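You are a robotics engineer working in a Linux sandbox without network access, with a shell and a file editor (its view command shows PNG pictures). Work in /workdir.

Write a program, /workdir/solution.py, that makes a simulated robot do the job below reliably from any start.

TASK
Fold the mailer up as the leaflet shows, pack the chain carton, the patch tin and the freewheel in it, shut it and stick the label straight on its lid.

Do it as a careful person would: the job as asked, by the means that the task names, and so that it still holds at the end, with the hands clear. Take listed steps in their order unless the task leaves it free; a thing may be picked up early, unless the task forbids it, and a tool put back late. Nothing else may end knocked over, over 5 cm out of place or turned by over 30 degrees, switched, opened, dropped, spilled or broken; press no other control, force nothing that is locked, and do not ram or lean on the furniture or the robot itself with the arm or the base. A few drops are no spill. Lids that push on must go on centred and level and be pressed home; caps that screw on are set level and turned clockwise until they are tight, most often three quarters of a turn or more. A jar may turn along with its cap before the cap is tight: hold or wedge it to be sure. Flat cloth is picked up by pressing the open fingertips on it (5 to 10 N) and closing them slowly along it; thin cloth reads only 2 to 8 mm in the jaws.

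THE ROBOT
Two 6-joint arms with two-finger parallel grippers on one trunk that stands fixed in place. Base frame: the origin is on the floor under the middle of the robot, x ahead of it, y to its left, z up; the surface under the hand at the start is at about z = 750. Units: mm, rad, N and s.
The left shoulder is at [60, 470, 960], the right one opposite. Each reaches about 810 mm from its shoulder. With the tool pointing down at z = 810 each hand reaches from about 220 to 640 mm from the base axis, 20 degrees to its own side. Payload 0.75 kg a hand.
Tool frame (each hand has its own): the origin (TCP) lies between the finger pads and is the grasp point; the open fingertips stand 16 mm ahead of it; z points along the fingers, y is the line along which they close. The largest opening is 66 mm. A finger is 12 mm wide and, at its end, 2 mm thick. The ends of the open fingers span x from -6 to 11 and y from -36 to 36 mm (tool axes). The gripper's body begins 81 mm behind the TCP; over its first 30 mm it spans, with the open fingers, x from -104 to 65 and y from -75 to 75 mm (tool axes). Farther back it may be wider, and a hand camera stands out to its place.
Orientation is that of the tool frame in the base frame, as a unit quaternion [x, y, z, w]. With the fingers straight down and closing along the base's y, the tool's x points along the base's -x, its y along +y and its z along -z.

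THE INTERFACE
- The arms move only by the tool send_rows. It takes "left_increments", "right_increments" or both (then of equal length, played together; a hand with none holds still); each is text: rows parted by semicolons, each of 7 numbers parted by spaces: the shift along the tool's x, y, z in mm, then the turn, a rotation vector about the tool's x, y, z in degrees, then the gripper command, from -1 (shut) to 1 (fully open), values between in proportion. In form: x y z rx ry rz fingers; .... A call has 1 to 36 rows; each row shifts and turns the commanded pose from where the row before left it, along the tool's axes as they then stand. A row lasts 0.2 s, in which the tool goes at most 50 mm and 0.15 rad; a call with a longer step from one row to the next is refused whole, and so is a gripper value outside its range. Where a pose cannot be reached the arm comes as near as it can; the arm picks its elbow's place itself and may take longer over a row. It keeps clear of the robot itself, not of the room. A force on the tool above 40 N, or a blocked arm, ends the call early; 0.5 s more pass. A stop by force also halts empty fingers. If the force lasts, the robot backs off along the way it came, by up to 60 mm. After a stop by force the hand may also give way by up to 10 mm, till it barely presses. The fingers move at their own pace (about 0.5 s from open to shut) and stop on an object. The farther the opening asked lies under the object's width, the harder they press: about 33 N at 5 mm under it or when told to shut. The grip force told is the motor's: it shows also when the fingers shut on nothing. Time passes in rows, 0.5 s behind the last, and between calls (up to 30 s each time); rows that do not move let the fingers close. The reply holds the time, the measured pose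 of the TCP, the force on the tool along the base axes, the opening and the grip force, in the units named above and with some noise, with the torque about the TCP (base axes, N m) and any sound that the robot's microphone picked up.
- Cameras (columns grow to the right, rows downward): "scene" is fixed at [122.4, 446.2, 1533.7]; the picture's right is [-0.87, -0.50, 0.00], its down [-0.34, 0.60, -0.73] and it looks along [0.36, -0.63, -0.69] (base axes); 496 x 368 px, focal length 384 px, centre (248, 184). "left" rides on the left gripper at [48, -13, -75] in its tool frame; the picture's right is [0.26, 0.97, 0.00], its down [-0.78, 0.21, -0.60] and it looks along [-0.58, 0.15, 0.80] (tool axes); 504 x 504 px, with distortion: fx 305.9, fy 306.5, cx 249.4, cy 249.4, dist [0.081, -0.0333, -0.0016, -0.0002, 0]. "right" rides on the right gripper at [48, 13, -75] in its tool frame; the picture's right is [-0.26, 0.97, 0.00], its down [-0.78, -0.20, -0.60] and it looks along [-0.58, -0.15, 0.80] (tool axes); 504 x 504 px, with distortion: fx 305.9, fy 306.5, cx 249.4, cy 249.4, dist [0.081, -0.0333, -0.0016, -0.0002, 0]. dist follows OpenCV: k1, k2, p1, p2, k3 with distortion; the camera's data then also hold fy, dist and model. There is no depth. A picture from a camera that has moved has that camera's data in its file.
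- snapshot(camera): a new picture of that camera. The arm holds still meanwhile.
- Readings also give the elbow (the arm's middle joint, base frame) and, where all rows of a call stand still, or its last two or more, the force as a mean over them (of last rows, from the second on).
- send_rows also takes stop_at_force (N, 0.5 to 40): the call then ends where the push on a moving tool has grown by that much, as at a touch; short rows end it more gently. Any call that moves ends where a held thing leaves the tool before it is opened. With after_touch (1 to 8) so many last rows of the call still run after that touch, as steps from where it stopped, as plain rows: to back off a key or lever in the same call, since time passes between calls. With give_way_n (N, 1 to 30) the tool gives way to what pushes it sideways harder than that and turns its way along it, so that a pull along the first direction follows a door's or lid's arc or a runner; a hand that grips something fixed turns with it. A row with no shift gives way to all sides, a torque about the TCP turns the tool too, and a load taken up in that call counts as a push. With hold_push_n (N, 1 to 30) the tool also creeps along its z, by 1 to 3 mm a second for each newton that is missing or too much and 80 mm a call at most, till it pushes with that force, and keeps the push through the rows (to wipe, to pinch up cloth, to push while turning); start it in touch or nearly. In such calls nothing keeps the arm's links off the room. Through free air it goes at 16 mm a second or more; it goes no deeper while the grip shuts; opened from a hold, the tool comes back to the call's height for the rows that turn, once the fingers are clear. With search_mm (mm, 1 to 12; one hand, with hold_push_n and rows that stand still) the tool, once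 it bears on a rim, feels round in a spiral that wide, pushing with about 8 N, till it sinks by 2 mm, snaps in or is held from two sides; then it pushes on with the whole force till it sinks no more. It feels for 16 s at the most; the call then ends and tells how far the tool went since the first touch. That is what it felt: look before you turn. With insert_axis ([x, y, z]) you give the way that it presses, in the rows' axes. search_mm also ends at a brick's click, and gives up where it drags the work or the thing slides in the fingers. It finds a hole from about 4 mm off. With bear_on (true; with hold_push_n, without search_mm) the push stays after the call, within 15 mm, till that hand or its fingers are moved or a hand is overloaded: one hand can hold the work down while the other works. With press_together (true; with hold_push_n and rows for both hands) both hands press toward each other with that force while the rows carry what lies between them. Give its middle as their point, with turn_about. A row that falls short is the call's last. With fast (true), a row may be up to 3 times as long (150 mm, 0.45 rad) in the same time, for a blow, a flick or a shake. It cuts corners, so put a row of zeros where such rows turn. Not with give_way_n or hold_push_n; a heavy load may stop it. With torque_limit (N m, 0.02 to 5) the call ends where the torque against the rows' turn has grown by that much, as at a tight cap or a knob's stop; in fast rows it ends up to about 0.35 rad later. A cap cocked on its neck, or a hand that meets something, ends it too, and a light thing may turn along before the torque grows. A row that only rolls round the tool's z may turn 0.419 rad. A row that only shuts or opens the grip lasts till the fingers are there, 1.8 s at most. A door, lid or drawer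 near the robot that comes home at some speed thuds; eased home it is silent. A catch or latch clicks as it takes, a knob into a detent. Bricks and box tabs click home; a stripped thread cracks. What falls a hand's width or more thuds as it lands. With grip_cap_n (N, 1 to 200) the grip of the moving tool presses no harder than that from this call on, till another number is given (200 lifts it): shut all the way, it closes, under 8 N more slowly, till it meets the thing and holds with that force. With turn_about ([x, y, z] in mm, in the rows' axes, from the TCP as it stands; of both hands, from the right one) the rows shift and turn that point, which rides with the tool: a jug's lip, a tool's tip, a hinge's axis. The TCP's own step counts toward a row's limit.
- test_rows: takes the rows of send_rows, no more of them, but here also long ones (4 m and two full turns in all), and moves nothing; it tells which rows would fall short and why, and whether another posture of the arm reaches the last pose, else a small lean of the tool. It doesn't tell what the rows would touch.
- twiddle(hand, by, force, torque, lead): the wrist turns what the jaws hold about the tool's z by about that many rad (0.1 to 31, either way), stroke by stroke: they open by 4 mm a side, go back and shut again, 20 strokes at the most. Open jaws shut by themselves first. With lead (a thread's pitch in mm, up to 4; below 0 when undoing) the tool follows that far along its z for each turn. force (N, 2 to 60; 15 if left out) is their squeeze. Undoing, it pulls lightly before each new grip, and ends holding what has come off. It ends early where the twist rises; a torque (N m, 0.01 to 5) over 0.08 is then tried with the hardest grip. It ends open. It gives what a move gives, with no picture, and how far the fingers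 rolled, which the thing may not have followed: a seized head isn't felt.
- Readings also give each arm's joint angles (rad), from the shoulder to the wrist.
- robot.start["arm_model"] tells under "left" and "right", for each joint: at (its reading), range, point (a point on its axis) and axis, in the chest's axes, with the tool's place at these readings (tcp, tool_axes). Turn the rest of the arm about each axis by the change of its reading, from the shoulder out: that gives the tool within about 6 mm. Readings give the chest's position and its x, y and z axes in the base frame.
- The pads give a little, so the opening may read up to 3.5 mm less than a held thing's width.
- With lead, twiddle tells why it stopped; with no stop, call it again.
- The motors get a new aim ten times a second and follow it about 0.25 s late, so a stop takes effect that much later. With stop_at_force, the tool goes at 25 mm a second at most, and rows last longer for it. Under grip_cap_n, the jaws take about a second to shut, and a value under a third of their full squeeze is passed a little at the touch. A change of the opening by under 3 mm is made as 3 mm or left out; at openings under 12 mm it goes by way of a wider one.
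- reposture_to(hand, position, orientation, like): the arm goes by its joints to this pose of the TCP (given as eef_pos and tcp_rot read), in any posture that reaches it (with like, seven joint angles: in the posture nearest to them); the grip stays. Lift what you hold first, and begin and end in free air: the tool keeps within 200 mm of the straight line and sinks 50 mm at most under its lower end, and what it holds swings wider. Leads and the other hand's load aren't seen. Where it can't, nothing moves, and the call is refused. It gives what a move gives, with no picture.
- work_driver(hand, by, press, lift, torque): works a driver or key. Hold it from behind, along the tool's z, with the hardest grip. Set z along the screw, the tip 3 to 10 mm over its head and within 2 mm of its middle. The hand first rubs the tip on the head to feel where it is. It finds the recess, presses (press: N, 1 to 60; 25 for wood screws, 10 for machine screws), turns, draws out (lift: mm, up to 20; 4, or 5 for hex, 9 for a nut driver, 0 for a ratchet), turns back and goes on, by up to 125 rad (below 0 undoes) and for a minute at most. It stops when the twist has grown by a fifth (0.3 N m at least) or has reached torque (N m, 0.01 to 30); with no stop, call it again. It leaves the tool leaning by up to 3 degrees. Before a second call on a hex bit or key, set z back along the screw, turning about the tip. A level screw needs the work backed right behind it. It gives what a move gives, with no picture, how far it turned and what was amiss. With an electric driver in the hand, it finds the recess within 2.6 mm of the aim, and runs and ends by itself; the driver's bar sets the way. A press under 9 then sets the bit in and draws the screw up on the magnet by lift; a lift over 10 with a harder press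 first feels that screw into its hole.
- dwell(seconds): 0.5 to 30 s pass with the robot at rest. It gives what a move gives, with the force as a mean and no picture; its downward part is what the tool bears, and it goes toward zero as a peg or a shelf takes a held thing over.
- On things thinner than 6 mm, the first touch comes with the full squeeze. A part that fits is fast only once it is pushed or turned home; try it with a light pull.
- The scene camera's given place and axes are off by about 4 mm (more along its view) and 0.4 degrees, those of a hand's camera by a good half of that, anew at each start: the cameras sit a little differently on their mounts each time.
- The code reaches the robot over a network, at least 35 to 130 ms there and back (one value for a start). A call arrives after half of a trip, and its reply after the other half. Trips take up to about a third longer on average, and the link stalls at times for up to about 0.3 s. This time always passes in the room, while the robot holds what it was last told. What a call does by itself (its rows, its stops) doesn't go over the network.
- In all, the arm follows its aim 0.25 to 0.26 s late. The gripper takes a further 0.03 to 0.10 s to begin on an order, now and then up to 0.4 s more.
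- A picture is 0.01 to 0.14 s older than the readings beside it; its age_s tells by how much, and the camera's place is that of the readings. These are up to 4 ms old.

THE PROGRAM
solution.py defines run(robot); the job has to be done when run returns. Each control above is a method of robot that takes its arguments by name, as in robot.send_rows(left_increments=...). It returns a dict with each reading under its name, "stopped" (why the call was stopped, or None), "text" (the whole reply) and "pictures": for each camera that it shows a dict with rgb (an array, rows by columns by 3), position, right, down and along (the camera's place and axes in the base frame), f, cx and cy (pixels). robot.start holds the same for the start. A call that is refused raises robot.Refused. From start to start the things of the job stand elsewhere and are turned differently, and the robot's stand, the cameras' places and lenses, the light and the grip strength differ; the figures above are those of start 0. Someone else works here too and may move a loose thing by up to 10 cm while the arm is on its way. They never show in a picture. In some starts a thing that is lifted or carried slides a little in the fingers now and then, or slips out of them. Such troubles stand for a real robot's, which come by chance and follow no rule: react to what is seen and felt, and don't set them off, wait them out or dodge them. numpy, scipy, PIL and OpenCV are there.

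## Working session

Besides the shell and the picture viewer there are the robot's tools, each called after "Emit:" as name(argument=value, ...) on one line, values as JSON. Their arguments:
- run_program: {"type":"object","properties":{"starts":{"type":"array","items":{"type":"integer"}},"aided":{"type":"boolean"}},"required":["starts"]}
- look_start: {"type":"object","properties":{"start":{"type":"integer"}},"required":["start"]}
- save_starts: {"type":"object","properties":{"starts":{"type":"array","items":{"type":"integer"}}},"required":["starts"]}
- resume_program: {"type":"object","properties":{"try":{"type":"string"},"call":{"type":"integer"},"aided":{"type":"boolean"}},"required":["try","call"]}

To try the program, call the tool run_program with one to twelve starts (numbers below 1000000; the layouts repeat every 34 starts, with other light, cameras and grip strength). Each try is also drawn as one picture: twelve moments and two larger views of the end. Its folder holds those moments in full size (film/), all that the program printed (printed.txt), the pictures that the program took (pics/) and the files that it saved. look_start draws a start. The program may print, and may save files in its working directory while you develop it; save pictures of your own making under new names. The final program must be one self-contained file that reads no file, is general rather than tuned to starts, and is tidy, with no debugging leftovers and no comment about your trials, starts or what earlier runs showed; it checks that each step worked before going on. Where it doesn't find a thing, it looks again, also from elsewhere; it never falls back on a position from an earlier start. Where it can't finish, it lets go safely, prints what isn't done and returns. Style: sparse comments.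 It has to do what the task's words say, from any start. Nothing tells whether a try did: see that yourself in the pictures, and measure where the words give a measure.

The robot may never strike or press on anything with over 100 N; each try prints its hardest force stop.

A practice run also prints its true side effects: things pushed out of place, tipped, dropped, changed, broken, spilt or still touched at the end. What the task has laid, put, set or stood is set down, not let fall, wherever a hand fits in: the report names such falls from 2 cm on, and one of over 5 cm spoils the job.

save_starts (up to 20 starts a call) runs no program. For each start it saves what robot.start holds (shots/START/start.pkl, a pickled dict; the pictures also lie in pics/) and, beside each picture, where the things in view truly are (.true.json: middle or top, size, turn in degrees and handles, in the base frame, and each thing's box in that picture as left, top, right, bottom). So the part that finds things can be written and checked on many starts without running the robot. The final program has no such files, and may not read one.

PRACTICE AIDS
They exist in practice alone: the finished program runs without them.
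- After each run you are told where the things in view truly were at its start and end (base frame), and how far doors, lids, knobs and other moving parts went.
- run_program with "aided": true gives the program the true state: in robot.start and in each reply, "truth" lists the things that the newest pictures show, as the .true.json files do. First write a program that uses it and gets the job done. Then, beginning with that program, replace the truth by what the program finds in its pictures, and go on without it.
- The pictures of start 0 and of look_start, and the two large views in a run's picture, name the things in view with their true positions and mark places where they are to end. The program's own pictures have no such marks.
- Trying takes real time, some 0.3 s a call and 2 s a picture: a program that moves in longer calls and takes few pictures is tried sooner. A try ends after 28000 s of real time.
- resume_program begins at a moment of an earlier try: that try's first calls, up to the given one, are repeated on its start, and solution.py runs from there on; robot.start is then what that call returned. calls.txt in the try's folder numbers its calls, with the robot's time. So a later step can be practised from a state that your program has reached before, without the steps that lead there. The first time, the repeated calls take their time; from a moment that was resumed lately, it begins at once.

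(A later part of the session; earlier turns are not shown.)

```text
END 518 1368.5 [387 -23 751 y-90 t0] BW91 FW89 LIW93 LLW96 LOW90 LWT87 L92 RIW96 RLW89 ROW90 RWT84 TF88

start 332: the program ran to its end; ended at 1381 s after 534 calls; force stops 0; side effects: none; picture: runs/144_start332/film.png
truly, at the start (base frame, mm): mailer middle [243.0, -110.0, 751.0], turned -75.0 degrees; chain carton middle [473.0, 103.0, 759.0], turned -89.0 degrees; mailer inside top [247.0, -109.0, 753.0], turned -75.0 degrees; patch tin middle [556.0, 261.0, 758.0], turned 48.0 degrees; freewheel middle [275.0, 197.0, 758.0], turned -154.0 degrees; label middle [509.0, -356.0, 825.0], turned -112.0 degrees; mailer left back ear middle [298.0, 23.0, 751.0], turned to 0.0 degrees (shut 90.0, open 0.0); mailer left lid wing middle [386.0, 36.0, 751.0], turned to 0.0 degrees (shut 90.0, open 0.0); mailer left inner wall middle [194.0, 78.0, 751.0], turned to 0.0 degrees (shut 90.0, open 0.0); mailer left wall top middle [203.0, 45.0, 751.0], turned to 0.0 degrees (shut 90.0, open 0.0); mailer left outer wall middle [211.0, 11.0, 751.0], turned to -0.0 degrees (shut 90.0, open 0.0); mailer back wall middle [328.0, -88.0, 751.0], turned to -0.0 degrees (shut 90.0, open 0.0); mailer front wall middle [158.0, -132.0, 751.0], turned to 0.0 degrees (shut 90.0, open 0.0); mailer right outer wall middle [275.0, -231.0, 751.0], turned to -0.0 degrees (shut 90.0, open 0.0); mailer right back ear middle [356.0, -199.0, 751.0], turned to 0.0 degrees (shut 90.0, open 0.0); mailer lid middle [412.0, -66.0, 751.0], turned to -0.0 degrees (shut 90.0, open 0.0)
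truly, at the end (base frame, mm): mailer middle [381.0, -29.0, 751.0], turned -88.0 degrees; label middle [386.0, -49.0, 814.0], turned -89.0 degrees; mailer right wall top middle [384.0, -119.0, 815.0], turned to 84.8 degrees (shut 90.0, open 0.0); mailer right outer wall middle [384.0, -122.0, 783.0], turned to 89.6 degrees (shut 90.0, open 0.0); mailer right lid wing middle [385.0, -111.0, 789.0], turned to 89.0 degrees (shut 90.0, open 0.0); mailer right inner wall middle [383.0, -115.0, 784.0], turned to 94.6 degrees (shut 90.0, open 0.0); mailer left wall top middle [379.0, 61.0, 815.0], turned to 82.0 degrees (shut 90.0, open 0.0); mailer left outer wall middle [379.0, 65.0, 783.0], turned to 89.6 degrees (shut 90.0, open 0.0); mailer left inner wall middle [379.0, 58.0, 784.0], turned to 97.3 degrees (shut 90.0, open 0.0); mailer lid middle [382.0, -29.0, 812.0], turned to 91.5 degrees (shut 90.0, open 0.0); label feeder middle [547.0, -371.0, 787.0], turned -112.0 degrees; mailer front wall middle [324.0, -30.0, 783.0], turned to 89.4 degrees (shut 90.0, open 0.0); mailer tuck flap middle [327.0, -30.0, 782.0], turned to 88.1 degrees (shut 90.0, open 0.0); mailer back wall middle [437.0, -27.0, 783.0], turned to 90.9 degrees (shut 90.0, open 0.0); mailer leaflet middle [745.0, -113.0, 883.0], turned -90.0 degrees
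truly, parts that move: mailer left back ear turns from 90 (shut) to 0 (open) degrees: 0 at the start, -0.1 to 172 on the way, 89.5 at the end; mailer left lid wing turns from 90 (shut) to 0 (open) degrees: 0 at the start, -0.1 to 160.8 on the way, 94.7 at the end; mailer left inner wall turns from 90 (shut) to 0 (open) degrees: 0 at the start, 0 to 108.9 on the way, 97.3 at the end; mailer left wall top turns from 90 (shut) to 0 (open) degrees: 0 at the start, -0.1 to 99.7 on the way, 82 at the end; mailer left outer wall turns from 90 (shut) to 0 (open) degrees: -0 at the start, -0.3 to 90.4 on the way, 89.6 at the end; mailer back wall turns from 90 (shut) to 0 (open) degrees: -0 at the start, -0.1 to 92.1 on the way, 90.9 at the end; mailer front wall turns from 90 (shut) to 0 (open) degrees: 0 at the start, 0 to 153.5 on the way, 89.4 at the end; mailer right outer wall turns from 90 (shut) to 0 (open) degrees: -0 at the start, -0.1 to 91 on the way, 89.6 at the end
!! 382 pack ('chain carton',): the chain carton has slipped out
END 534 1380.8 [381 -29 751 y-88 t0] BW91 FW89 LIW97 LOW90 LWT82 L92 RIW95 RLW89 ROW90 RWT85 TF88

start 333: the program ran to its end; ended at 1426 s after 534 calls; force stops 1, the hardest at 40 N; side effects: none; picture: runs/144_start333/film.png
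truly, at the start (base frame, mm): mailer middle [277.0, -207.0, 751.0], turned -64.0 degrees; chain carton middle [364.0, 179.0, 759.0], turned -116.0 degrees; mailer inside top [280.0, -206.0, 753.0], turned -64.0 degrees; patch tin middle [609.0, 38.0, 758.0], turned -112.0 degrees; freewheel middle [225.0, 251.0, 758.0], turned -160.0 degrees; label middle [454.0, -467.0, 825.0], turned -64.0 degrees; mailer left lid wing middle [386.0, -35.0, 751.0], turned to 0.0 degrees (shut 90.0, open 0.0); mailer left back ear middle [303.0, -66.0, 751.0], turned to 0.0 degrees (shut 90.0, open 0.0); mailer right outer wall middle [332.0, -319.0, 751.0], turned to -0.0 degrees (shut 90.0, open 0.0); mailer right wall top middle [348.0, -351.0, 751.0], turned to 0.0 degrees (shut 90.0, open 0.0); mailer right back ear middle [405.0, -272.0, 751.0], turned to 0.0 degrees (shut 90.0, open 0.0); mailer right inner wall middle [363.0, -381.0, 751.0], turned to 0.0 degrees (shut 90.0, open 0.0); mailer left inner wall middle [190.0, -34.0, 751.0], turned to 0.0 degrees (shut 90.0, open 0.0); mailer left wall top middle [206.0, -64.0, 751.0], turned to 0.0 degrees (shut 90.0, open 0.0); mailer lid middle [433.0, -130.0, 751.0], turned to -0.0 degrees (shut 90.0, open 0.0); mailer left outer wall middle [221.0, -96.0, 751.0], turned to -0.0 degrees (shut 90.0, open 0.0)
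truly, at the end (base frame, mm): label middle [385.0, -45.0, 814.0], turned -90.0 degrees; mailer right wall top middle [381.0, -118.0, 814.0], turned to 91.3 degrees (shut 90.0, open 0.0); mailer right outer wall middle [381.0, -121.0, 783.0], turned to 89.6 degrees (shut 90.0, open 0.0); mailer right lid wing middle [382.0, -110.0, 789.0], turned to 89.0 degrees (shut 90.0, open 0.0); mailer right inner wall middle [381.0, -114.0, 783.0], turned to 88.1 degrees (shut 90.0, open 0.0); mailer left wall top middle [382.0, 63.0, 814.0], turned to 91.3 degrees (shut 90.0, open 0.0); mailer left outer wall middle [382.0, 66.0, 783.0], turned to 89.6 degrees (shut 90.0, open 0.0); mailer left inner wall middle [382.0, 59.0, 783.0], turned to 88.1 degrees (shut 90.0, open 0.0); mailer left lid wing middle [383.0, 51.0, 789.0], turned to 98.6 degrees (shut 90.0, open 0.0); mailer lid middle [382.0, -27.0, 812.0], turned to 91.5 degrees (shut 90.0, open 0.0); label feeder middle [492.0, -449.0, 787.0], turned -64.0 degrees; mailer front wall middle [325.0, -27.0, 783.0], turned to 89.4 degrees (shut 90.0, open 0.0); mailer tuck flap middle [328.0, -27.0, 782.0], turned to 88.1 degrees (shut 90.0, open 0.0); mailer back wall middle [437.0, -28.0, 783.0], turned to 90.9 degrees (shut 90.0, open 0.0); mailer leaflet middle [733.0, -255.0, 883.0], turned -91.0 degrees
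truly, parts that move: mailer left lid wing turns from 90 (shut) to 0 (open) degrees: 0 at the start, 0 to 165.3 on the way, 98.6 at the end; mailer left back ear turns from 90 (shut) to 0 (open) degrees: 0 at the start, -0.1 to 172 on the way, 89.5 at the end; mailer right outer wall turns from 90 (shut) to 0 (open) degrees: -0 at the start, -0.1 to 91 on the way, 89.6 at the end; mailer right wall top turns from 90 (shut) to 0 (open) degrees: 0 at the start, -0.1 to 98 on the way, 91.3 at the end; mailer right back ear turns from 90 (shut) to 0 (open) degrees: 0 at the start, -0.1 to 172 on the way, 89.5 at the end; mailer right inner wall turns from 90 (shut) to 0 (open) degrees: 0 at the start, -0.2 to 99.6 on the way, 88.1 at the end; mailer left inner wall turns from 90 (shut) to 0 (open) degrees: 0 at the start, 0 to 109.7 on the way, 88.1 at the end; mailer left wall top turns from 90 (shut) to 0 (open) degrees: 0 at the start, -0.1 to 99.6 on the way, 91.3 at the end
!! 261 roll_right_side (): stopped in row 11 (right hand): the force on the tool passed its limit at 40 N (the readings are from after the stop); the commanded pose is now the measured one
END 534 1425.8 [381 -26 751 y-91 t0] BW91 FW89 LIW88 LLW99 LOW90 LWT91 L92 RIW88 RLW89 ROW90 RWT91 TF88

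start 334: the program ran to its end; ended at 1307 s after 504 calls; force stops 1, the hardest at 40 N; side effects: none; picture: runs/144_start334/film.png
truly, at the start (base frame, mm): mailer middle [322.0, -151.0, 751.0], turned -88.0 degrees; chain carton middle [511.0, 102.0, 759.0], turned -170.0 degrees; mailer inside top [326.0, -151.0, 753.0], turned -88.0 degrees; patch tin middle [308.0, 213.0, 758.0], turned 15.0 degrees; freewheel middle [404.0, 311.0, 758.0], turned -5.0 degrees; mailer left inner wall middle [316.0, 43.0, 751.0], turned to 0.0 degrees (shut 90.0, open 0.0); mailer left wall top middle [317.0, 9.0, 751.0], turned to 0.0 degrees (shut 90.0, open 0.0); mailer left outer wall middle [318.0, -26.0, 751.0], turned to -0.0 degrees (shut 90.0, open 0.0); mailer left back ear middle [405.0, -33.0, 751.0], turned to 0.0 degrees (shut 90.0, open 0.0); mailer left front ear middle [232.0, -39.0, 751.0], turned to -0.0 degrees (shut 90.0, open 0.0); mailer left lid wing middle [493.0, -40.0, 751.0], turned to 0.0 degrees (shut 90.0, open 0.0); mailer front wall middle [234.0, -153.0, 751.0], turned to 0.0 degrees (shut 90.0, open 0.0); mailer back wall middle [410.0, -148.0, 751.0], turned to -0.0 degrees (shut 90.0, open 0.0); mailer right front ear middle [239.0, -268.0, 751.0], turned to -0.0 degrees (shut 90.0, open 0.0); mailer lid middle [496.0, -145.0, 751.0], turned to -0.0 degrees (shut 90.0, open 0.0); mailer right outer wall middle [326.0, -276.0, 751.0], turned to -0.0 degrees (shut 90.0, open 0.0)
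truly, at the end (base frame, mm): mailer middle [379.0, -25.0, 751.0], turned -77.0 degrees; label middle [387.0, -46.0, 814.0], turned -76.0 degrees; mailer right wall top middle [400.0, -113.0, 815.0], turned to 86.2 degrees (shut 90.0, open 0.0); mailer right outer wall middle [401.0, -116.0, 783.0], turned to 89.6 degrees (shut 90.0, open 0.0); mailer right lid wing middle [399.0, -105.0, 789.0], turned to 88.9 degrees (shut 90.0, open 0.0); mailer right inner wall middle [399.0, -109.0, 784.0], turned to 93.2 degrees (shut 90.0, open 0.0); mailer left wall top middle [358.0, 63.0, 815.0], turned to 86.8 degrees (shut 90.0, open 0.0); mailer left outer wall middle [357.0, 66.0, 783.0], turned to 89.6 degrees (shut 90.0, open 0.0); mailer left inner wall middle [359.0, 59.0, 784.0], turned to 92.5 degrees (shut 90.0, open 0.0); mailer left lid wing middle [362.0, 52.0, 789.0], turned to 98.9 degrees (shut 90.0, open 0.0); mailer lid middle [379.0, -25.0, 812.0], turned to 91.5 degrees (shut 90.0, open 0.0); mailer front wall middle [323.0, -38.0, 783.0], turned to 89.4 degrees (shut 90.0, open 0.0); mailer tuck flap middle [326.0, -37.0, 782.0], turned to 88.1 degrees (shut 90.0, open 0.0); mailer back wall middle [433.0, -12.0, 783.0], turned to 90.9 degrees (shut 90.0, open 0.0); label feeder middle [472.0, -502.0, 787.0], turned -71.0 degrees; mailer leaflet middle [781.0, -228.0, 883.0], turned -86.0 degrees
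truly, parts that move: mailer left inner wall turns from 90 (shut) to 0 (open) degrees: 0 at the start, 0 to 112.3 on the way, 92.5 at the end; mailer left wall top turns from 90 (shut) to 0 (open) degrees: 0 at the start, -0.1 to 99.5 on the way, 86.8 at the end; mailer left outer wall turns from 90 (shut) to 0 (open) degrees: -0 at the start, -0 to 90.5 on the way, 89.6 at the end; mailer left back ear turns from 90 (shut) to 0 (open) degrees: 0 at the start, 0 to 172 on the way, 89.5 at the end; mailer left front ear turns from 90 (shut) to 0 (open) degrees: -0 at the start, -51.2 to 150.5 on the way, 89.5 at the end; mailer left lid wing turns from 90 (shut) to 0 (open) degrees: 0 at the start, -0.1 to 165.7 on the way, 98.9 at the end; mailer front wall turns from 90 (shut) to 0 (open) degrees: 0 at the start, 0 to 152.4 on the way, 89.4 at the end; mailer back wall turns from 90 (shut) to 0 (open) degrees: -0 at the start, -0 to 92.4 on the way, 90.9 at the end
END 504 1306.5 [379 -25 751 y-77 t0] BW91 FW89 LIW92 LLW99 LOW90 LWT87 L92 RIW93 RLW89 ROW90 RWT86 TF88

start 335: the program ran to its end; ended at 1556 s after 591 calls; force stops 0; side effects: none; picture: runs/144_start335/film.png
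truly, at the start (base frame, mm): mailer middle [308.0, -129.0, 751.0], turned -100.0 degrees; chain carton middle [505.0, 176.0, 759.0], turned 30.0 degrees; mailer inside top [312.0, -129.0, 753.0], turned -100.0 degrees; patch tin middle [336.0, 324.0, 758.0], turned -144.0 degrees; freewheel middle [271.0, 162.0, 758.0], turned 32.0 degrees; label middle [535.0, -447.0, 825.0], turned -78.0 degrees; mailer right back ear middle [373.0, -257.0, 751.0], turned to 0.0 degrees (shut 90.0, open 0.0); mailer back wall middle [395.0, -144.0, 751.0], turned to -0.0 degrees (shut 90.0, open 0.0); mailer right outer wall middle [286.0, -252.0, 751.0], turned to -0.0 degrees (shut 90.0, open 0.0); mailer right wall top middle [280.0, -286.0, 751.0], turned to 0.0 degrees (shut 90.0, open 0.0); mailer right lid wing middle [462.0, -263.0, 751.0], turned to 0.0 degrees (shut 90.0, open 0.0); mailer lid middle [480.0, -159.0, 751.0], turned to -0.0 degrees (shut 90.0, open 0.0); mailer left inner wall middle [342.0, 62.0, 751.0], turned to 0.0 degrees (shut 90.0, open 0.0); mailer right inner wall middle [274.0, -320.0, 751.0], turned to 0.0 degrees (shut 90.0, open 0.0); mailer left wall top middle [336.0, 29.0, 751.0], turned to 0.0 degrees (shut 90.0, open 0.0); mailer right front ear middle [203.0, -227.0, 751.0], turned to -0.0 degrees (shut 90.0, open 0.0)
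truly, at the end (base frame, mm): label middle [391.0, -44.0, 814.0], turned -82.0 degrees; mailer right wall top middle [395.0, -114.0, 815.0], turned to 84.8 degrees (shut 90.0, open 0.0); mailer right outer wall middle [395.0, -117.0, 783.0], turned to 89.6 degrees (shut 90.0, open 0.0); mailer right lid wing middle [395.0, -106.0, 789.0], turned to 89.0 degrees (shut 90.0, open 0.0); mailer right inner wall middle [394.0, -110.0, 784.0], turned to 94.5 degrees (shut 90.0, open 0.0); mailer left wall top middle [373.0, 65.0, 815.0], turned to 83.5 degrees (shut 90.0, open 0.0); mailer left outer wall middle [372.0, 68.0, 783.0], turned to 89.6 degrees (shut 90.0, open 0.0); mailer left inner wall middle [373.0, 61.0, 784.0], turned to 95.8 degrees (shut 90.0, open 0.0); mailer lid middle [384.0, -24.0, 812.0], turned to 91.5 degrees (shut 90.0, open 0.0); mailer front wall middle [327.0, -31.0, 783.0], turned to 89.4 degrees (shut 90.0, open 0.0); mailer tuck flap middle [330.0, -31.0, 782.0], turned to 88.1 degrees (shut 90.0, open 0.0); mailer back wall middle [439.0, -18.0, 783.0], turned to 90.9 degrees (shut 90.0, open 0.0); label feeder middle [575.0, -439.0, 787.0], turned -78.0 degrees; mailer leaflet middle [712.0, -129.0, 883.0], turned -93.0 degrees
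truly, parts that move: mailer right back ear turns from 90 (shut) to 0 (open) degrees: 0 at the start, 0 to 172 on the way, 89.5 at the end; mailer back wall turns from 90 (shut) to 0 (open) degrees: -0 at the start, -0.1 to 91.2 on the way, 90.9 at the end; mailer right outer wall turns from 90 (shut) to 0 (open) degrees: -0 at the start, -0.1 to 91 on the way, 89.6 at the end; mailer right wall top turns from 90 (shut) to 0 (open) degrees: 0 at the start, -0.2 to 98.1 on the way, 84.8 at the end; mailer right lid wing turns from 90 (shut) to 0 (open) degrees: 0 at the start, -5.1 to 102.7 on the way, 89 at the end; mailer lid turns from 90 (shut) to 0 (open) degrees: -0 at the start, -57.9 to 91.5 on the way, 91.5 at the end; mailer left inner wall turns from 90 (shut) to 0 (open) degrees: 0 at the start, 0 to 108.8 on the way, 95.8 at the end; mailer right inner wall turns from 90 (shut) to 0 (open) degrees: 0 at the start, -0.2 to 110.5 on the way, 94.5 at the end
!! 390 pack ('patch tin',): the patch tin is no longer where it was
END 591 1555.7 [352 -25 751 y-90 t0] BW91 FW89 LIW96 LOW90 LWT84 L92 RIW94 RLW89 ROW90 RWT85 TF88

start 336: the program ran to its end; ended at 1390 s after 525 calls; force stops 0; side effects: none; picture: runs/144_start336/film.png
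truly, at the start (base frame, mm): mailer middle [360.0, -77.0, 751.0], turned -104.0 degrees; chain carton middle [411.0, 224.0, 759.0], turned 28.0 degrees; mailer inside top [364.0, -78.0, 753.0], turned -104.0 degrees; patch tin middle [269.0, 327.0, 758.0], turned -152.0 degrees; freewheel middle [287.0, 192.0, 758.0], turned 59.0 degrees; label middle [482.0, -358.0, 825.0], turned -78.0 degrees; mailer left inner wall middle [406.0, 112.0, 751.0], turned to 0.0 degrees (shut 90.0, open 0.0); mailer front wall middle [275.0, -56.0, 751.0], turned to 0.0 degrees (shut 90.0, open 0.0); mailer back wall middle [446.0, -98.0, 751.0], turned to -0.0 degrees (shut 90.0, open 0.0); mailer right outer wall middle [331.0, -198.0, 751.0], turned to -0.0 degrees (shut 90.0, open 0.0); mailer left wall top middle [397.0, 78.0, 751.0], turned to 0.0 degrees (shut 90.0, open 0.0); mailer right back ear middle [417.0, -209.0, 751.0], turned to 0.0 degrees (shut 90.0, open 0.0); mailer right wall top middle [323.0, -232.0, 751.0], turned to 0.0 degrees (shut 90.0, open 0.0); mailer left outer wall middle [389.0, 45.0, 751.0], turned to -0.0 degrees (shut 90.0, open 0.0); mailer left front ear middle [303.0, 55.0, 751.0], turned to -0.0 degrees (shut 90.0, open 0.0); mailer left back ear middle [471.0, 15.0, 751.0], turned to 0.0 degrees (shut 90.0, open 0.0)
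truly, at the end (base frame, mm): label middle [393.0, -45.0, 814.0], turned -90.0 degrees; mailer right wall top middle [387.0, -115.0, 815.0], turned to 81.4 degrees (shut 90.0, open 0.0); mailer right outer wall middle [387.0, -119.0, 783.0], turned to 89.6 degrees (shut 90.0, open 0.0); mailer right inner wall middle [387.0, -112.0, 785.0], turned to 97.8 degrees (shut 90.0, open 0.0); mailer left wall top middle [388.0, 65.0, 815.0], turned to 83.2 degrees (shut 90.0, open 0.0); label feeder middle [524.0, -348.0, 787.0], turned -78.0 degrees; mailer left outer wall middle [388.0, 68.0, 783.0], turned to 89.6 degrees (shut 90.0, open 0.0); mailer left inner wall middle [388.0, 61.0, 784.0], turned to 96.1 degrees (shut 90.0, open 0.0); mailer lid middle [388.0, -25.0, 812.0], turned to 91.5 degrees (shut 90.0, open 0.0); mailer front wall middle [331.0, -25.0, 783.0], turned to 89.4 degrees (shut 90.0, open 0.0); mailer tuck flap middle [334.0, -25.0, 782.0], turned to 88.1 degrees (shut 90.0, open 0.0); mailer back wall middle [444.0, -25.0, 783.0], turned to 90.9 degrees (shut 90.0, open 0.0)
truly, parts that move: mailer left inner wall turns from 90 (shut) to 0 (open) degrees: 0 at the start, -0.1 to 107.7 on the way, 96.1 at the end; mailer front wall turns from 90 (shut) to 0 (open) degrees: 0 at the start, 0 to 154.8 on the way, 89.4 at the end; mailer back wall turns from 90 (shut) to 0 (open) degrees: -0 at the start, -0.1 to 91.2 on the way, 90.9 at the end; mailer right outer wall turns from 90 (shut) to 0 (open) degrees: -0 at the start, -0.1 to 91 on the way, 89.6 at the end; mailer left wall top turns from 90 (shut) to 0 (open) degrees: 0 at the start, -0.1 to 99.2 on the way, 83.2 at the end; mailer right back ear turns from 90 (shut) to 0 (open) degrees: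 0 at the start, -0.1 to 172 on the way, 89.7 at the end; mailer right wall top turns from 90 (shut) to 0 (open) degrees: 0 at the start, 0 to 98.2 on the way, 81.4 at the end; mailer left outer wall turns from 90 (shut) to 0 (open) degrees: -0 at the start, -0 to 90.4 on the way, 89.6 at the end
END 525 1389.7 [362 -30 751 y-93 t0] BW91 FW89 LIW96 LOW90 LWT83 L92 RIW98 RLW89 ROW90 RWT81 TF88

start 337: the program ran to its end; ended at 1403 s after 526 calls; force stops 0; side effects: none; picture: runs/144_start337/film.png
truly, at the start (base frame, mm): mailer middle [253.0, -145.0, 751.0], turned -99.0 degrees; chain carton middle [482.0, 60.0, 759.0], turned 132.0 degrees; patch tin middle [522.0, 202.0, 758.0], turned -163.0 degrees; freewheel middle [278.0, 139.0, 758.0], turned 103.0 degrees; label middle [443.0, -397.0, 825.0], turned -94.0 degrees; mailer left inner wall middle [284.0, 47.0, 751.0], turned to 0.0 degrees (shut 90.0, open 0.0); mailer left wall top middle [279.0, 13.0, 751.0], turned to 0.0 degrees (shut 90.0, open 0.0); mailer right back ear middle [320.0, -272.0, 751.0], turned to 0.0 degrees (shut 90.0, open 0.0); mailer back wall middle [340.0, -159.0, 751.0], turned to -0.0 degrees (shut 90.0, open 0.0); mailer right lid wing middle [409.0, -277.0, 751.0], turned to 0.0 degrees (shut 90.0, open 0.0); mailer lid middle [425.0, -173.0, 751.0], turned to -0.0 degrees (shut 90.0, open 0.0); mailer left outer wall middle [273.0, -21.0, 751.0], turned to -0.0 degrees (shut 90.0, open 0.0); mailer left front ear middle [186.0, -17.0, 751.0], turned to -0.0 degrees (shut 90.0, open 0.0); mailer right outer wall middle [233.0, -268.0, 751.0], turned to -0.0 degrees (shut 90.0, open 0.0); mailer left back ear middle [357.0, -45.0, 751.0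], turned to 0.0 degrees (shut 90.0, open 0.0); mailer right wall top middle [228.0, -303.0, 751.0], turned to 0.0 degrees (shut 90.0, open 0.0)
truly, at the end (base frame, mm): label middle [384.0, -44.0, 814.0], turned -92.0 degrees; mailer right wall top middle [381.0, -115.0, 815.0], turned to 83.2 degrees (shut 90.0, open 0.0); mailer right outer wall middle [381.0, -118.0, 783.0], turned to 89.6 degrees (shut 90.0, open 0.0); mailer right inner wall middle [381.0, -111.0, 784.0], turned to 96.1 degrees (shut 90.0, open 0.0); mailer right lid wing middle [382.0, -107.0, 789.0], turned to 89.0 degrees (shut 90.0, open 0.0); mailer left wall top middle [385.0, 66.0, 815.0], turned to 85.9 degrees (shut 90.0, open 0.0); label feeder middle [484.0, -400.0, 787.0], turned -94.0 degrees; mailer left outer wall middle [385.0, 69.0, 783.0], turned to 89.6 degrees (shut 90.0, open 0.0); mailer left inner wall middle [385.0, 62.0, 784.0], turned to 93.4 degrees (shut 90.0, open 0.0); mailer left lid wing middle [386.0, 54.0, 789.0], turned to 97.5 degrees (shut 90.0, open 0.0); mailer lid middle [383.0, -25.0, 812.0], turned to 91.5 degrees (shut 90.0, open 0.0); mailer front wall middle [326.0, -23.0, 783.0], turned to 89.4 degrees (shut 90.0, open 0.0); mailer tuck flap middle [329.0, -24.0, 782.0], turned to 88.1 degrees (shut 90.0, open 0.0); mailer back wall middle [439.0, -26.0, 783.0], turned to 90.9 degrees (shut 90.0, open 0.0); mailer leaflet middle [715.0, -97.0, 883.0], turned -95.0 degrees
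truly, parts that move: mailer left inner wall turns from 90 (shut) to 0 (open) degrees: 0 at the start, 0 to 111.2 on the way, 93.4 at the end; mailer left wall top turns from 90 (shut) to 0 (open) degrees: 0 at the start, -0.1 to 99.8 on the way, 85.9 at the end; mailer right back ear turns from 90 (shut) to 0 (open) degrees: 0 at the start, -0.1 to 172 on the way, 89.5 at the end; mailer back wall turns from 90 (shut) to 0 (open) degrees: -0 at the start, -0.1 to 91.2 on the way, 90.9 at the end; mailer right lid wing turns from 90 (shut) to 0 (open) degrees: 0 at the start, -4.8 to 105 on the way, 89 at the end; mailer lid turns from 90 (shut) to 0 (open) degrees: -0 at the start, -30.6 to 91.5 on the way, 91.5 at the end; mailer left outer wall turns from 90 (shut) to 0 (open) degrees: -0 at the start, -0 to 90.4 on the way, 89.6 at the end; mailer left front ear turns from 90 (shut) to 0 (open) degrees: -0 at the start, -62.6 to 152.7 on the way, 89.5 at the end
END 526 1402.5 [382 -23 751 y-91 t0] BW91 FW89 LIW93 LLW98 LOW90 LWT86 L92 RIW96 RLW89 ROW90 RWT83 TF88

start 338: the program ran to its end; ended at 1425 s after 550 calls; force stops 0; side effects: none; picture: runs/144_start338/film.png
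truly, at the start (base frame, mm): mailer middle [345.0, -165.0, 751.0], turned -78.0 degrees; chain carton middle [554.0, 107.0, 759.0], turned -68.0 degrees; mailer inside top [349.0, -164.0, 753.0], turned -78.0 degrees; patch tin middle [456.0, 100.0, 758.0], turned -14.0 degrees; freewheel middle [283.0, 135.0, 758.0], turned 164.0 degrees; label middle [387.0, -493.0, 825.0], turned -100.0 degrees; mailer left inner wall middle [303.0, 25.0, 751.0], turned to 0.0 degrees (shut 90.0, open 0.0); mailer left wall top middle [310.0, -9.0, 751.0], turned to 0.0 degrees (shut 90.0, open 0.0); mailer left outer wall middle [318.0, -43.0, 751.0], turned to -0.0 degrees (shut 90.0, open 0.0); mailer left back ear middle [404.0, -34.0, 751.0], turned to 0.0 degrees (shut 90.0, open 0.0); mailer right outer wall middle [372.0, -287.0, 751.0], turned to -0.0 degrees (shut 90.0, open 0.0); mailer right wall top middle [379.0, -321.0, 751.0], turned to 0.0 degrees (shut 90.0, open 0.0); mailer right back ear middle [454.0, -258.0, 751.0], turned to 0.0 degrees (shut 90.0, open 0.0); mailer right inner wall middle [387.0, -354.0, 751.0], turned to 0.0 degrees (shut 90.0, open 0.0); mailer left lid wing middle [493.0, -24.0, 751.0], turned to 0.0 degrees (shut 90.0, open 0.0); mailer left front ear middle [235.0, -71.0, 751.0], turned to -0.0 degrees (shut 90.0, open 0.0)
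truly, at the end (base frame, mm): mailer middle [381.0, -32.0, 751.0], turned -90.0 degrees; label middle [386.0, -46.0, 814.0], turned -90.0 degrees; mailer right wall top middle [381.0, -122.0, 815.0], turned to 87.5 degrees (shut 90.0, open 0.0); mailer right outer wall middle [381.0, -126.0, 783.0], turned to 89.6 degrees (shut 90.0, open 0.0); mailer right lid wing middle [382.0, -114.0, 789.0], turned to 89.0 degrees (shut 90.0, open 0.0); mailer right inner wall middle [381.0, -118.0, 784.0], turned to 91.9 degrees (shut 90.0, open 0.0); mailer left wall top middle [382.0, 58.0, 814.0], turned to 91.7 degrees (shut 90.0, open 0.0); mailer left outer wall middle [382.0, 61.0, 783.0], turned to 89.6 degrees (shut 90.0, open 0.0); mailer left inner wall middle [382.0, 54.0, 783.0], turned to 87.6 degrees (shut 90.0, open 0.0); mailer lid middle [382.0, -32.0, 812.0], turned to 91.5 degrees (shut 90.0, open 0.0); mailer left lid wing middle [383.0, 47.0, 789.0], turned to 97.7 degrees (shut 90.0, open 0.0); mailer front wall middle [325.0, -32.0, 783.0], turned to 89.4 degrees (shut 90.0, open 0.0); mailer tuck flap middle [328.0, -32.0, 782.0], turned to 88.1 degrees (shut 90.0, open 0.0); mailer back wall middle [437.0, -33.0, 783.0], turned to 90.9 degrees (shut 90.0, open 0.0); label feeder middle [429.0, -500.0, 787.0], turned -101.0 degrees; mailer leaflet middle [758.0, -219.0, 883.0], turned -98.0 degrees
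truly, parts that move: mailer left inner wall turns from 90 (shut) to 0 (open) degrees: 0 at the start, 0 to 110.9 on the way, 87.6 at the end; mailer left wall top turns from 90 (shut) to 0 (open) degrees: 0 at the start, -0.1 to 98.2 on the way, 91.7 at the end; mailer left outer wall turns from 90 (shut) to 0 (open) degrees: -0 at the start, -0 to 90.5 on the way, 89.6 at the end; mailer left back ear turns from 90 (shut) to 0 (open) degrees: 0 at the start, 0 to 172 on the way, 89.5 at the end; mailer right outer wall turns from 90 (shut) to 0 (open) degrees: -0 at the start, -0.1 to 91 on the way, 89.6 at the end; mailer right wall top turns from 90 (shut) to 0 (open) degrees: 0 at the start, -0.1 to 98.2 on the way, 87.5 at the end; mailer right back ear turns from 90 (shut) to 0 (open) degrees: 0 at the start, -0.1 to 172 on the way, 89.5 at the end; mailer right inner wall turns from 90 (shut) to 0 (open) degrees: 0 at the start, -0.1 to 110.1 on the way, 91.9 at the end
!! 62 lay_out (): the chain carton has slipped out
END 550 1424.8 [381 -32 751 y-90 t0] BW91 FW89 LIW88 LLW98 LOW90 LWT92 L92 RIW92 RLW89 ROW90 RWT88 TF88

start 339: the program ran to its end; ended at 1591 s after 552 calls; force stops 4, the hardest at 40 N; side effects: spares box left back ear is still touched; spares box right roll is still touched; spares box right inner is still touched; picture: runs/144_start339/film.png
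truly, at the start (base frame, mm): mailer middle [329.0, -145.0, 751.0], turned -118.0 degrees; chain carton middle [473.0, 114.0, 759.0], turned -71.0 degrees; mailer inside top [332.0, -147.0, 753.0], turned -118.0 degrees; patch tin middle [609.0, 244.0, 758.0], turned 51.0 degrees; freewheel middle [275.0, 234.0, 758.0], turned -99.0 degrees; label middle [536.0, -489.0, 825.0], turned -115.0 degrees; mailer left front ear middle [306.0, -3.0, 751.0], turned to -0.0 degrees (shut 90.0, open 0.0); mailer right back ear middle [352.0, -287.0, 751.0], turned to 0.0 degrees (shut 90.0, open 0.0); mailer back wall middle [407.0, -186.0, 751.0], turned to -0.0 degrees (shut 90.0, open 0.0); mailer right outer wall middle [271.0, -255.0, 751.0], turned to -0.0 degrees (shut 90.0, open 0.0); mailer right wall top middle [254.0, -286.0, 751.0], turned to 0.0 degrees (shut 90.0, open 0.0); mailer left inner wall middle [420.0, 27.0, 751.0], turned to 0.0 degrees (shut 90.0, open 0.0); mailer left wall top middle [404.0, -3.0, 751.0], turned to 0.0 degrees (shut 90.0, open 0.0); mailer right lid wing middle [434.0, -319.0, 751.0], turned to 0.0 degrees (shut 90.0, open 0.0); mailer left outer wall middle [387.0, -34.0, 751.0], turned to -0.0 degrees (shut 90.0, open 0.0); mailer lid middle [483.0, -226.0, 751.0], turned to -0.0 degrees (shut 90.0, open 0.0)
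truly, at the end (base frame, mm): mailer middle [358.0, 2.0, 752.0], turned -91.0 degrees; chain carton middle [423.0, 294.0, 759.0], turned 180.0 degrees; mailer inside top [362.0, 2.0, 754.0], turned -91.0 degrees; patch tin middle [609.0, 244.0, 758.0], turned 51.0 degrees; freewheel middle [541.0, 283.0, 758.0], turned -96.0 degrees; label middle [536.0, -489.0, 825.0], turned -115.0 degrees; mailer left back ear middle [391.0, 89.0, 783.0], turned to 92.7 degrees (shut 90.0, open 0.0); mailer right inner wall middle [356.0, -74.0, 817.0], turned to 33.7 degrees (shut 90.0, open 0.0); mailer right wall top middle [356.0, -108.0, 814.0], turned to 71.1 degrees (shut 90.0, open 0.0); mailer right outer wall middle [356.0, -101.0, 782.0], turned to 72.9 degrees (shut 90.0, open 0.0); mailer right back ear middle [388.0, -84.0, 781.0], turned to 101.8 degrees (shut 90.0, open 0.0); mailer left front ear middle [315.0, 93.0, 790.0], turned to 86.9 degrees (shut 90.0, open 0.0); mailer right lid wing middle [411.0, -106.0, 870.0], turned to 0.0 degrees (shut 90.0, open 0.0); mailer left outer wall middle [360.0, 127.0, 753.0], turned to -0.0 degrees (shut 90.0, open 0.0); mailer right front ear middle [310.0, -77.0, 788.0], turned to 115.5 degrees (shut 90.0, open 0.0); mailer left lid wing middle [415.0, 105.0, 871.0], turned to 0.2 degrees (shut 90.0, open 0.0)
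truly, parts that move: mailer left front ear turns from 90 (shut) to 0 (open) degrees: -0 at the start, -44.6 to 150.4 on the way, 86.9 at the end; mailer right back ear turns from 90 (shut) to 0 (open) degrees: 0 at the start, -0.1 to 172 on the way, 101.8 at the end; mailer back wall turns from 90 (shut) to 0 (open) degrees: -0 at the start, -0 to 92.5 on the way, 91.1 at the end; mailer right outer wall turns from 90 (shut) to 0 (open) degrees: -0 at the start, -0 to 96.2 on the way, 72.9 at the end; mailer right wall top turns from 90 (shut) to 0 (open) degrees: 0 at the start, -13.2 to 79.7 on the way, 71.1 at the end; mailer left inner wall turns from 90 (shut) to 0 (open) degrees: 0 at the start, 0 to 0.6 on the way, 0.4 at the end; mailer left wall top turns from 90 (shut) to 0 (open) degrees: 0 at the start, -0.1 to 1 on the way, 0.5 at the end; mailer right lid wing turns from 90 (shut) to 0 (open) degrees: 0 at the start, -5.2 to 0.8 on the way, 0 at the end
!! 350 roll_right_side (): stopped in row 4 (right hand): the force on the tool passed its limit at 40 N (the readings are from after the stop); the commanded pose is now the measured one
!! 449 roll_right_side (): the tabs do not click
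!! 511 roll_right_side (): stopped in row 4 (right hand): the force on the tool passed its limit at 40 N (the readings are from after the stop); the commanded pose is now the measured one
!! 552 roll_right_side (): stopped in row 4 (right hand): the force on the tool passed its limit at 40 N (the readings are from after the stop); the commanded pose is now the measured one
FAILED 552 stopped in row 4 (right hand): the force on the tool passed its limit at 40 N (the readings are from after the stop); the commanded pose is now the measured one ['fold', 'work', 'roll_right_side']
END 552 1590.7 [358 2 752 y-91 t0] LBE93 LFE87 RBE102 RFE116 RIW32 ROW73 RWT72

start 340: the program ran to its end; ended at 1646 s after 625 calls; force stops 1, the hardest at 40 N; side effects: none; picture: runs/144_start340/film.png
truly, at the start (base frame, mm): mailer middle [431.0, -256.0, 751.0], turned -90.0 degrees; chain carton middle [341.0, 152.0, 759.0], turned -83.0 degrees; mailer inside top [435.0, -256.0, 753.0], turned -90.0 degrees; patch tin middle [535.0, 88.0, 758.0], turned 38.0 degrees; freewheel middle [519.0, -25.0, 758.0], turned 11.0 degrees; label middle [598.0, -476.0, 825.0], turned -91.0 degrees; mailer left inner wall middle [431.0, -62.0, 751.0], turned to 0.0 degrees (shut 90.0, open 0.0); mailer left wall top middle [431.0, -96.0, 751.0], turned to 0.0 degrees (shut 90.0, open 0.0); mailer right wall top middle [432.0, -416.0, 751.0], turned to 0.0 degrees (shut 90.0, open 0.0); mailer right outer wall middle [432.0, -381.0, 751.0], turned to -0.0 degrees (shut 90.0, open 0.0); mailer right inner wall middle [432.0, -450.0, 751.0], turned to 0.0 degrees (shut 90.0, open 0.0); mailer left front ear middle [345.0, -141.0, 751.0], turned to -0.0 degrees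 (shut 90.0, open 0.0); mailer left outer wall middle [431.0, -131.0, 751.0], turned to -0.0 degrees (shut 90.0, open 0.0); mailer right front ear middle [345.0, -371.0, 751.0], turned to -0.0 degrees (shut 90.0, open 0.0); mailer right back ear middle [518.0, -371.0, 751.0], turned to 0.0 degrees (shut 90.0, open 0.0); mailer front wall middle [344.0, -256.0, 751.0], turned to 0.0 degrees (shut 90.0, open 0.0)
truly, at the end (base frame, mm): mailer middle [386.0, -33.0, 751.0], turned -90.0 degrees; label middle [389.0, -55.0, 814.0], turned -89.0 degrees; mailer right wall top middle [386.0, -123.0, 815.0], turned to 89.3 degrees (shut 90.0, open 0.0); mailer right outer wall middle [386.0, -126.0, 783.0], turned to 89.6 degrees (shut 90.0, open 0.0); mailer right lid wing middle [387.0, -115.0, 789.0], turned to 89.0 degrees (shut 90.0, open 0.0); mailer right inner wall middle [386.0, -119.0, 784.0], turned to 90.0 degrees (shut 90.0, open 0.0); mailer left wall top middle [386.0, 58.0, 814.0], turned to 93.4 degrees (shut 90.0, open 0.0); mailer left outer wall middle [386.0, 61.0, 783.0], turned to 89.6 degrees (shut 90.0, open 0.0); mailer left inner wall middle [386.0, 54.0, 783.0], turned to 85.9 degrees (shut 90.0, open 0.0); mailer left lid wing middle [387.0, 46.0, 789.0], turned to 98.9 degrees (shut 90.0, open 0.0); mailer lid middle [386.0, -33.0, 812.0], turned to 91.5 degrees (shut 90.0, open 0.0); mailer front wall middle [329.0, -33.0, 783.0], turned to 89.4 degrees (shut 90.0, open 0.0); mailer tuck flap middle [332.0, -33.0, 782.0], turned to 88.1 degrees (shut 90.0, open 0.0); mailer back wall middle [442.0, -33.0, 783.0], turned to 90.9 degrees (shut 90.0, open 0.0); label feeder middle [639.0, -477.0, 787.0], turned -91.0 degrees
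truly, parts that move: mailer left inner wall turns from 90 (shut) to 0 (open) degrees: 0 at the start, 0 to 110.6 on the way, 85.9 at the end; mailer left wall top turns from 90 (shut) to 0 (open) degrees: 0 at the start, -0.4 to 98.3 on the way, 93.4 at the end; mailer right wall top turns from 90 (shut) to 0 (open) degrees: 0 at the start, -1.8 to 97.8 on the way, 89.3 at the end; mailer right outer wall turns from 90 (shut) to 0 (open) degrees: -0 at the start, -0 to 91 on the way, 89.6 at the end; mailer right inner wall turns from 90 (shut) to 0 (open) degrees: 0 at the start, -0.3 to 110.6 on the way, 90 at the end; mailer left front ear turns from 90 (shut) to 0 (open) degrees: -0 at the start, -49.1 to 150.8 on the way, 89.5 at the end; mailer left outer wall turns from 90 (shut) to 0 (open) degrees: -0 at the start, -0.1 to 90.4 on the way, 89.6 at the end; mailer right front ear turns from 90 (shut) to 0 (open) degrees: -0 at the start, -47.8 to 153.4 on the way, 89.5 at the end
!! 252 lift_side (1,): the right outer has sprung back
!! 292 lift_side (1,): the right outer has sprung back
END 625 1645.7 [384 -28 751 y-89 t0] BW91 FW89 LIW86 LLW99 LOW90 LWT93 L92 RIW90 RLW89 ROW90 RWT89 TF88
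```

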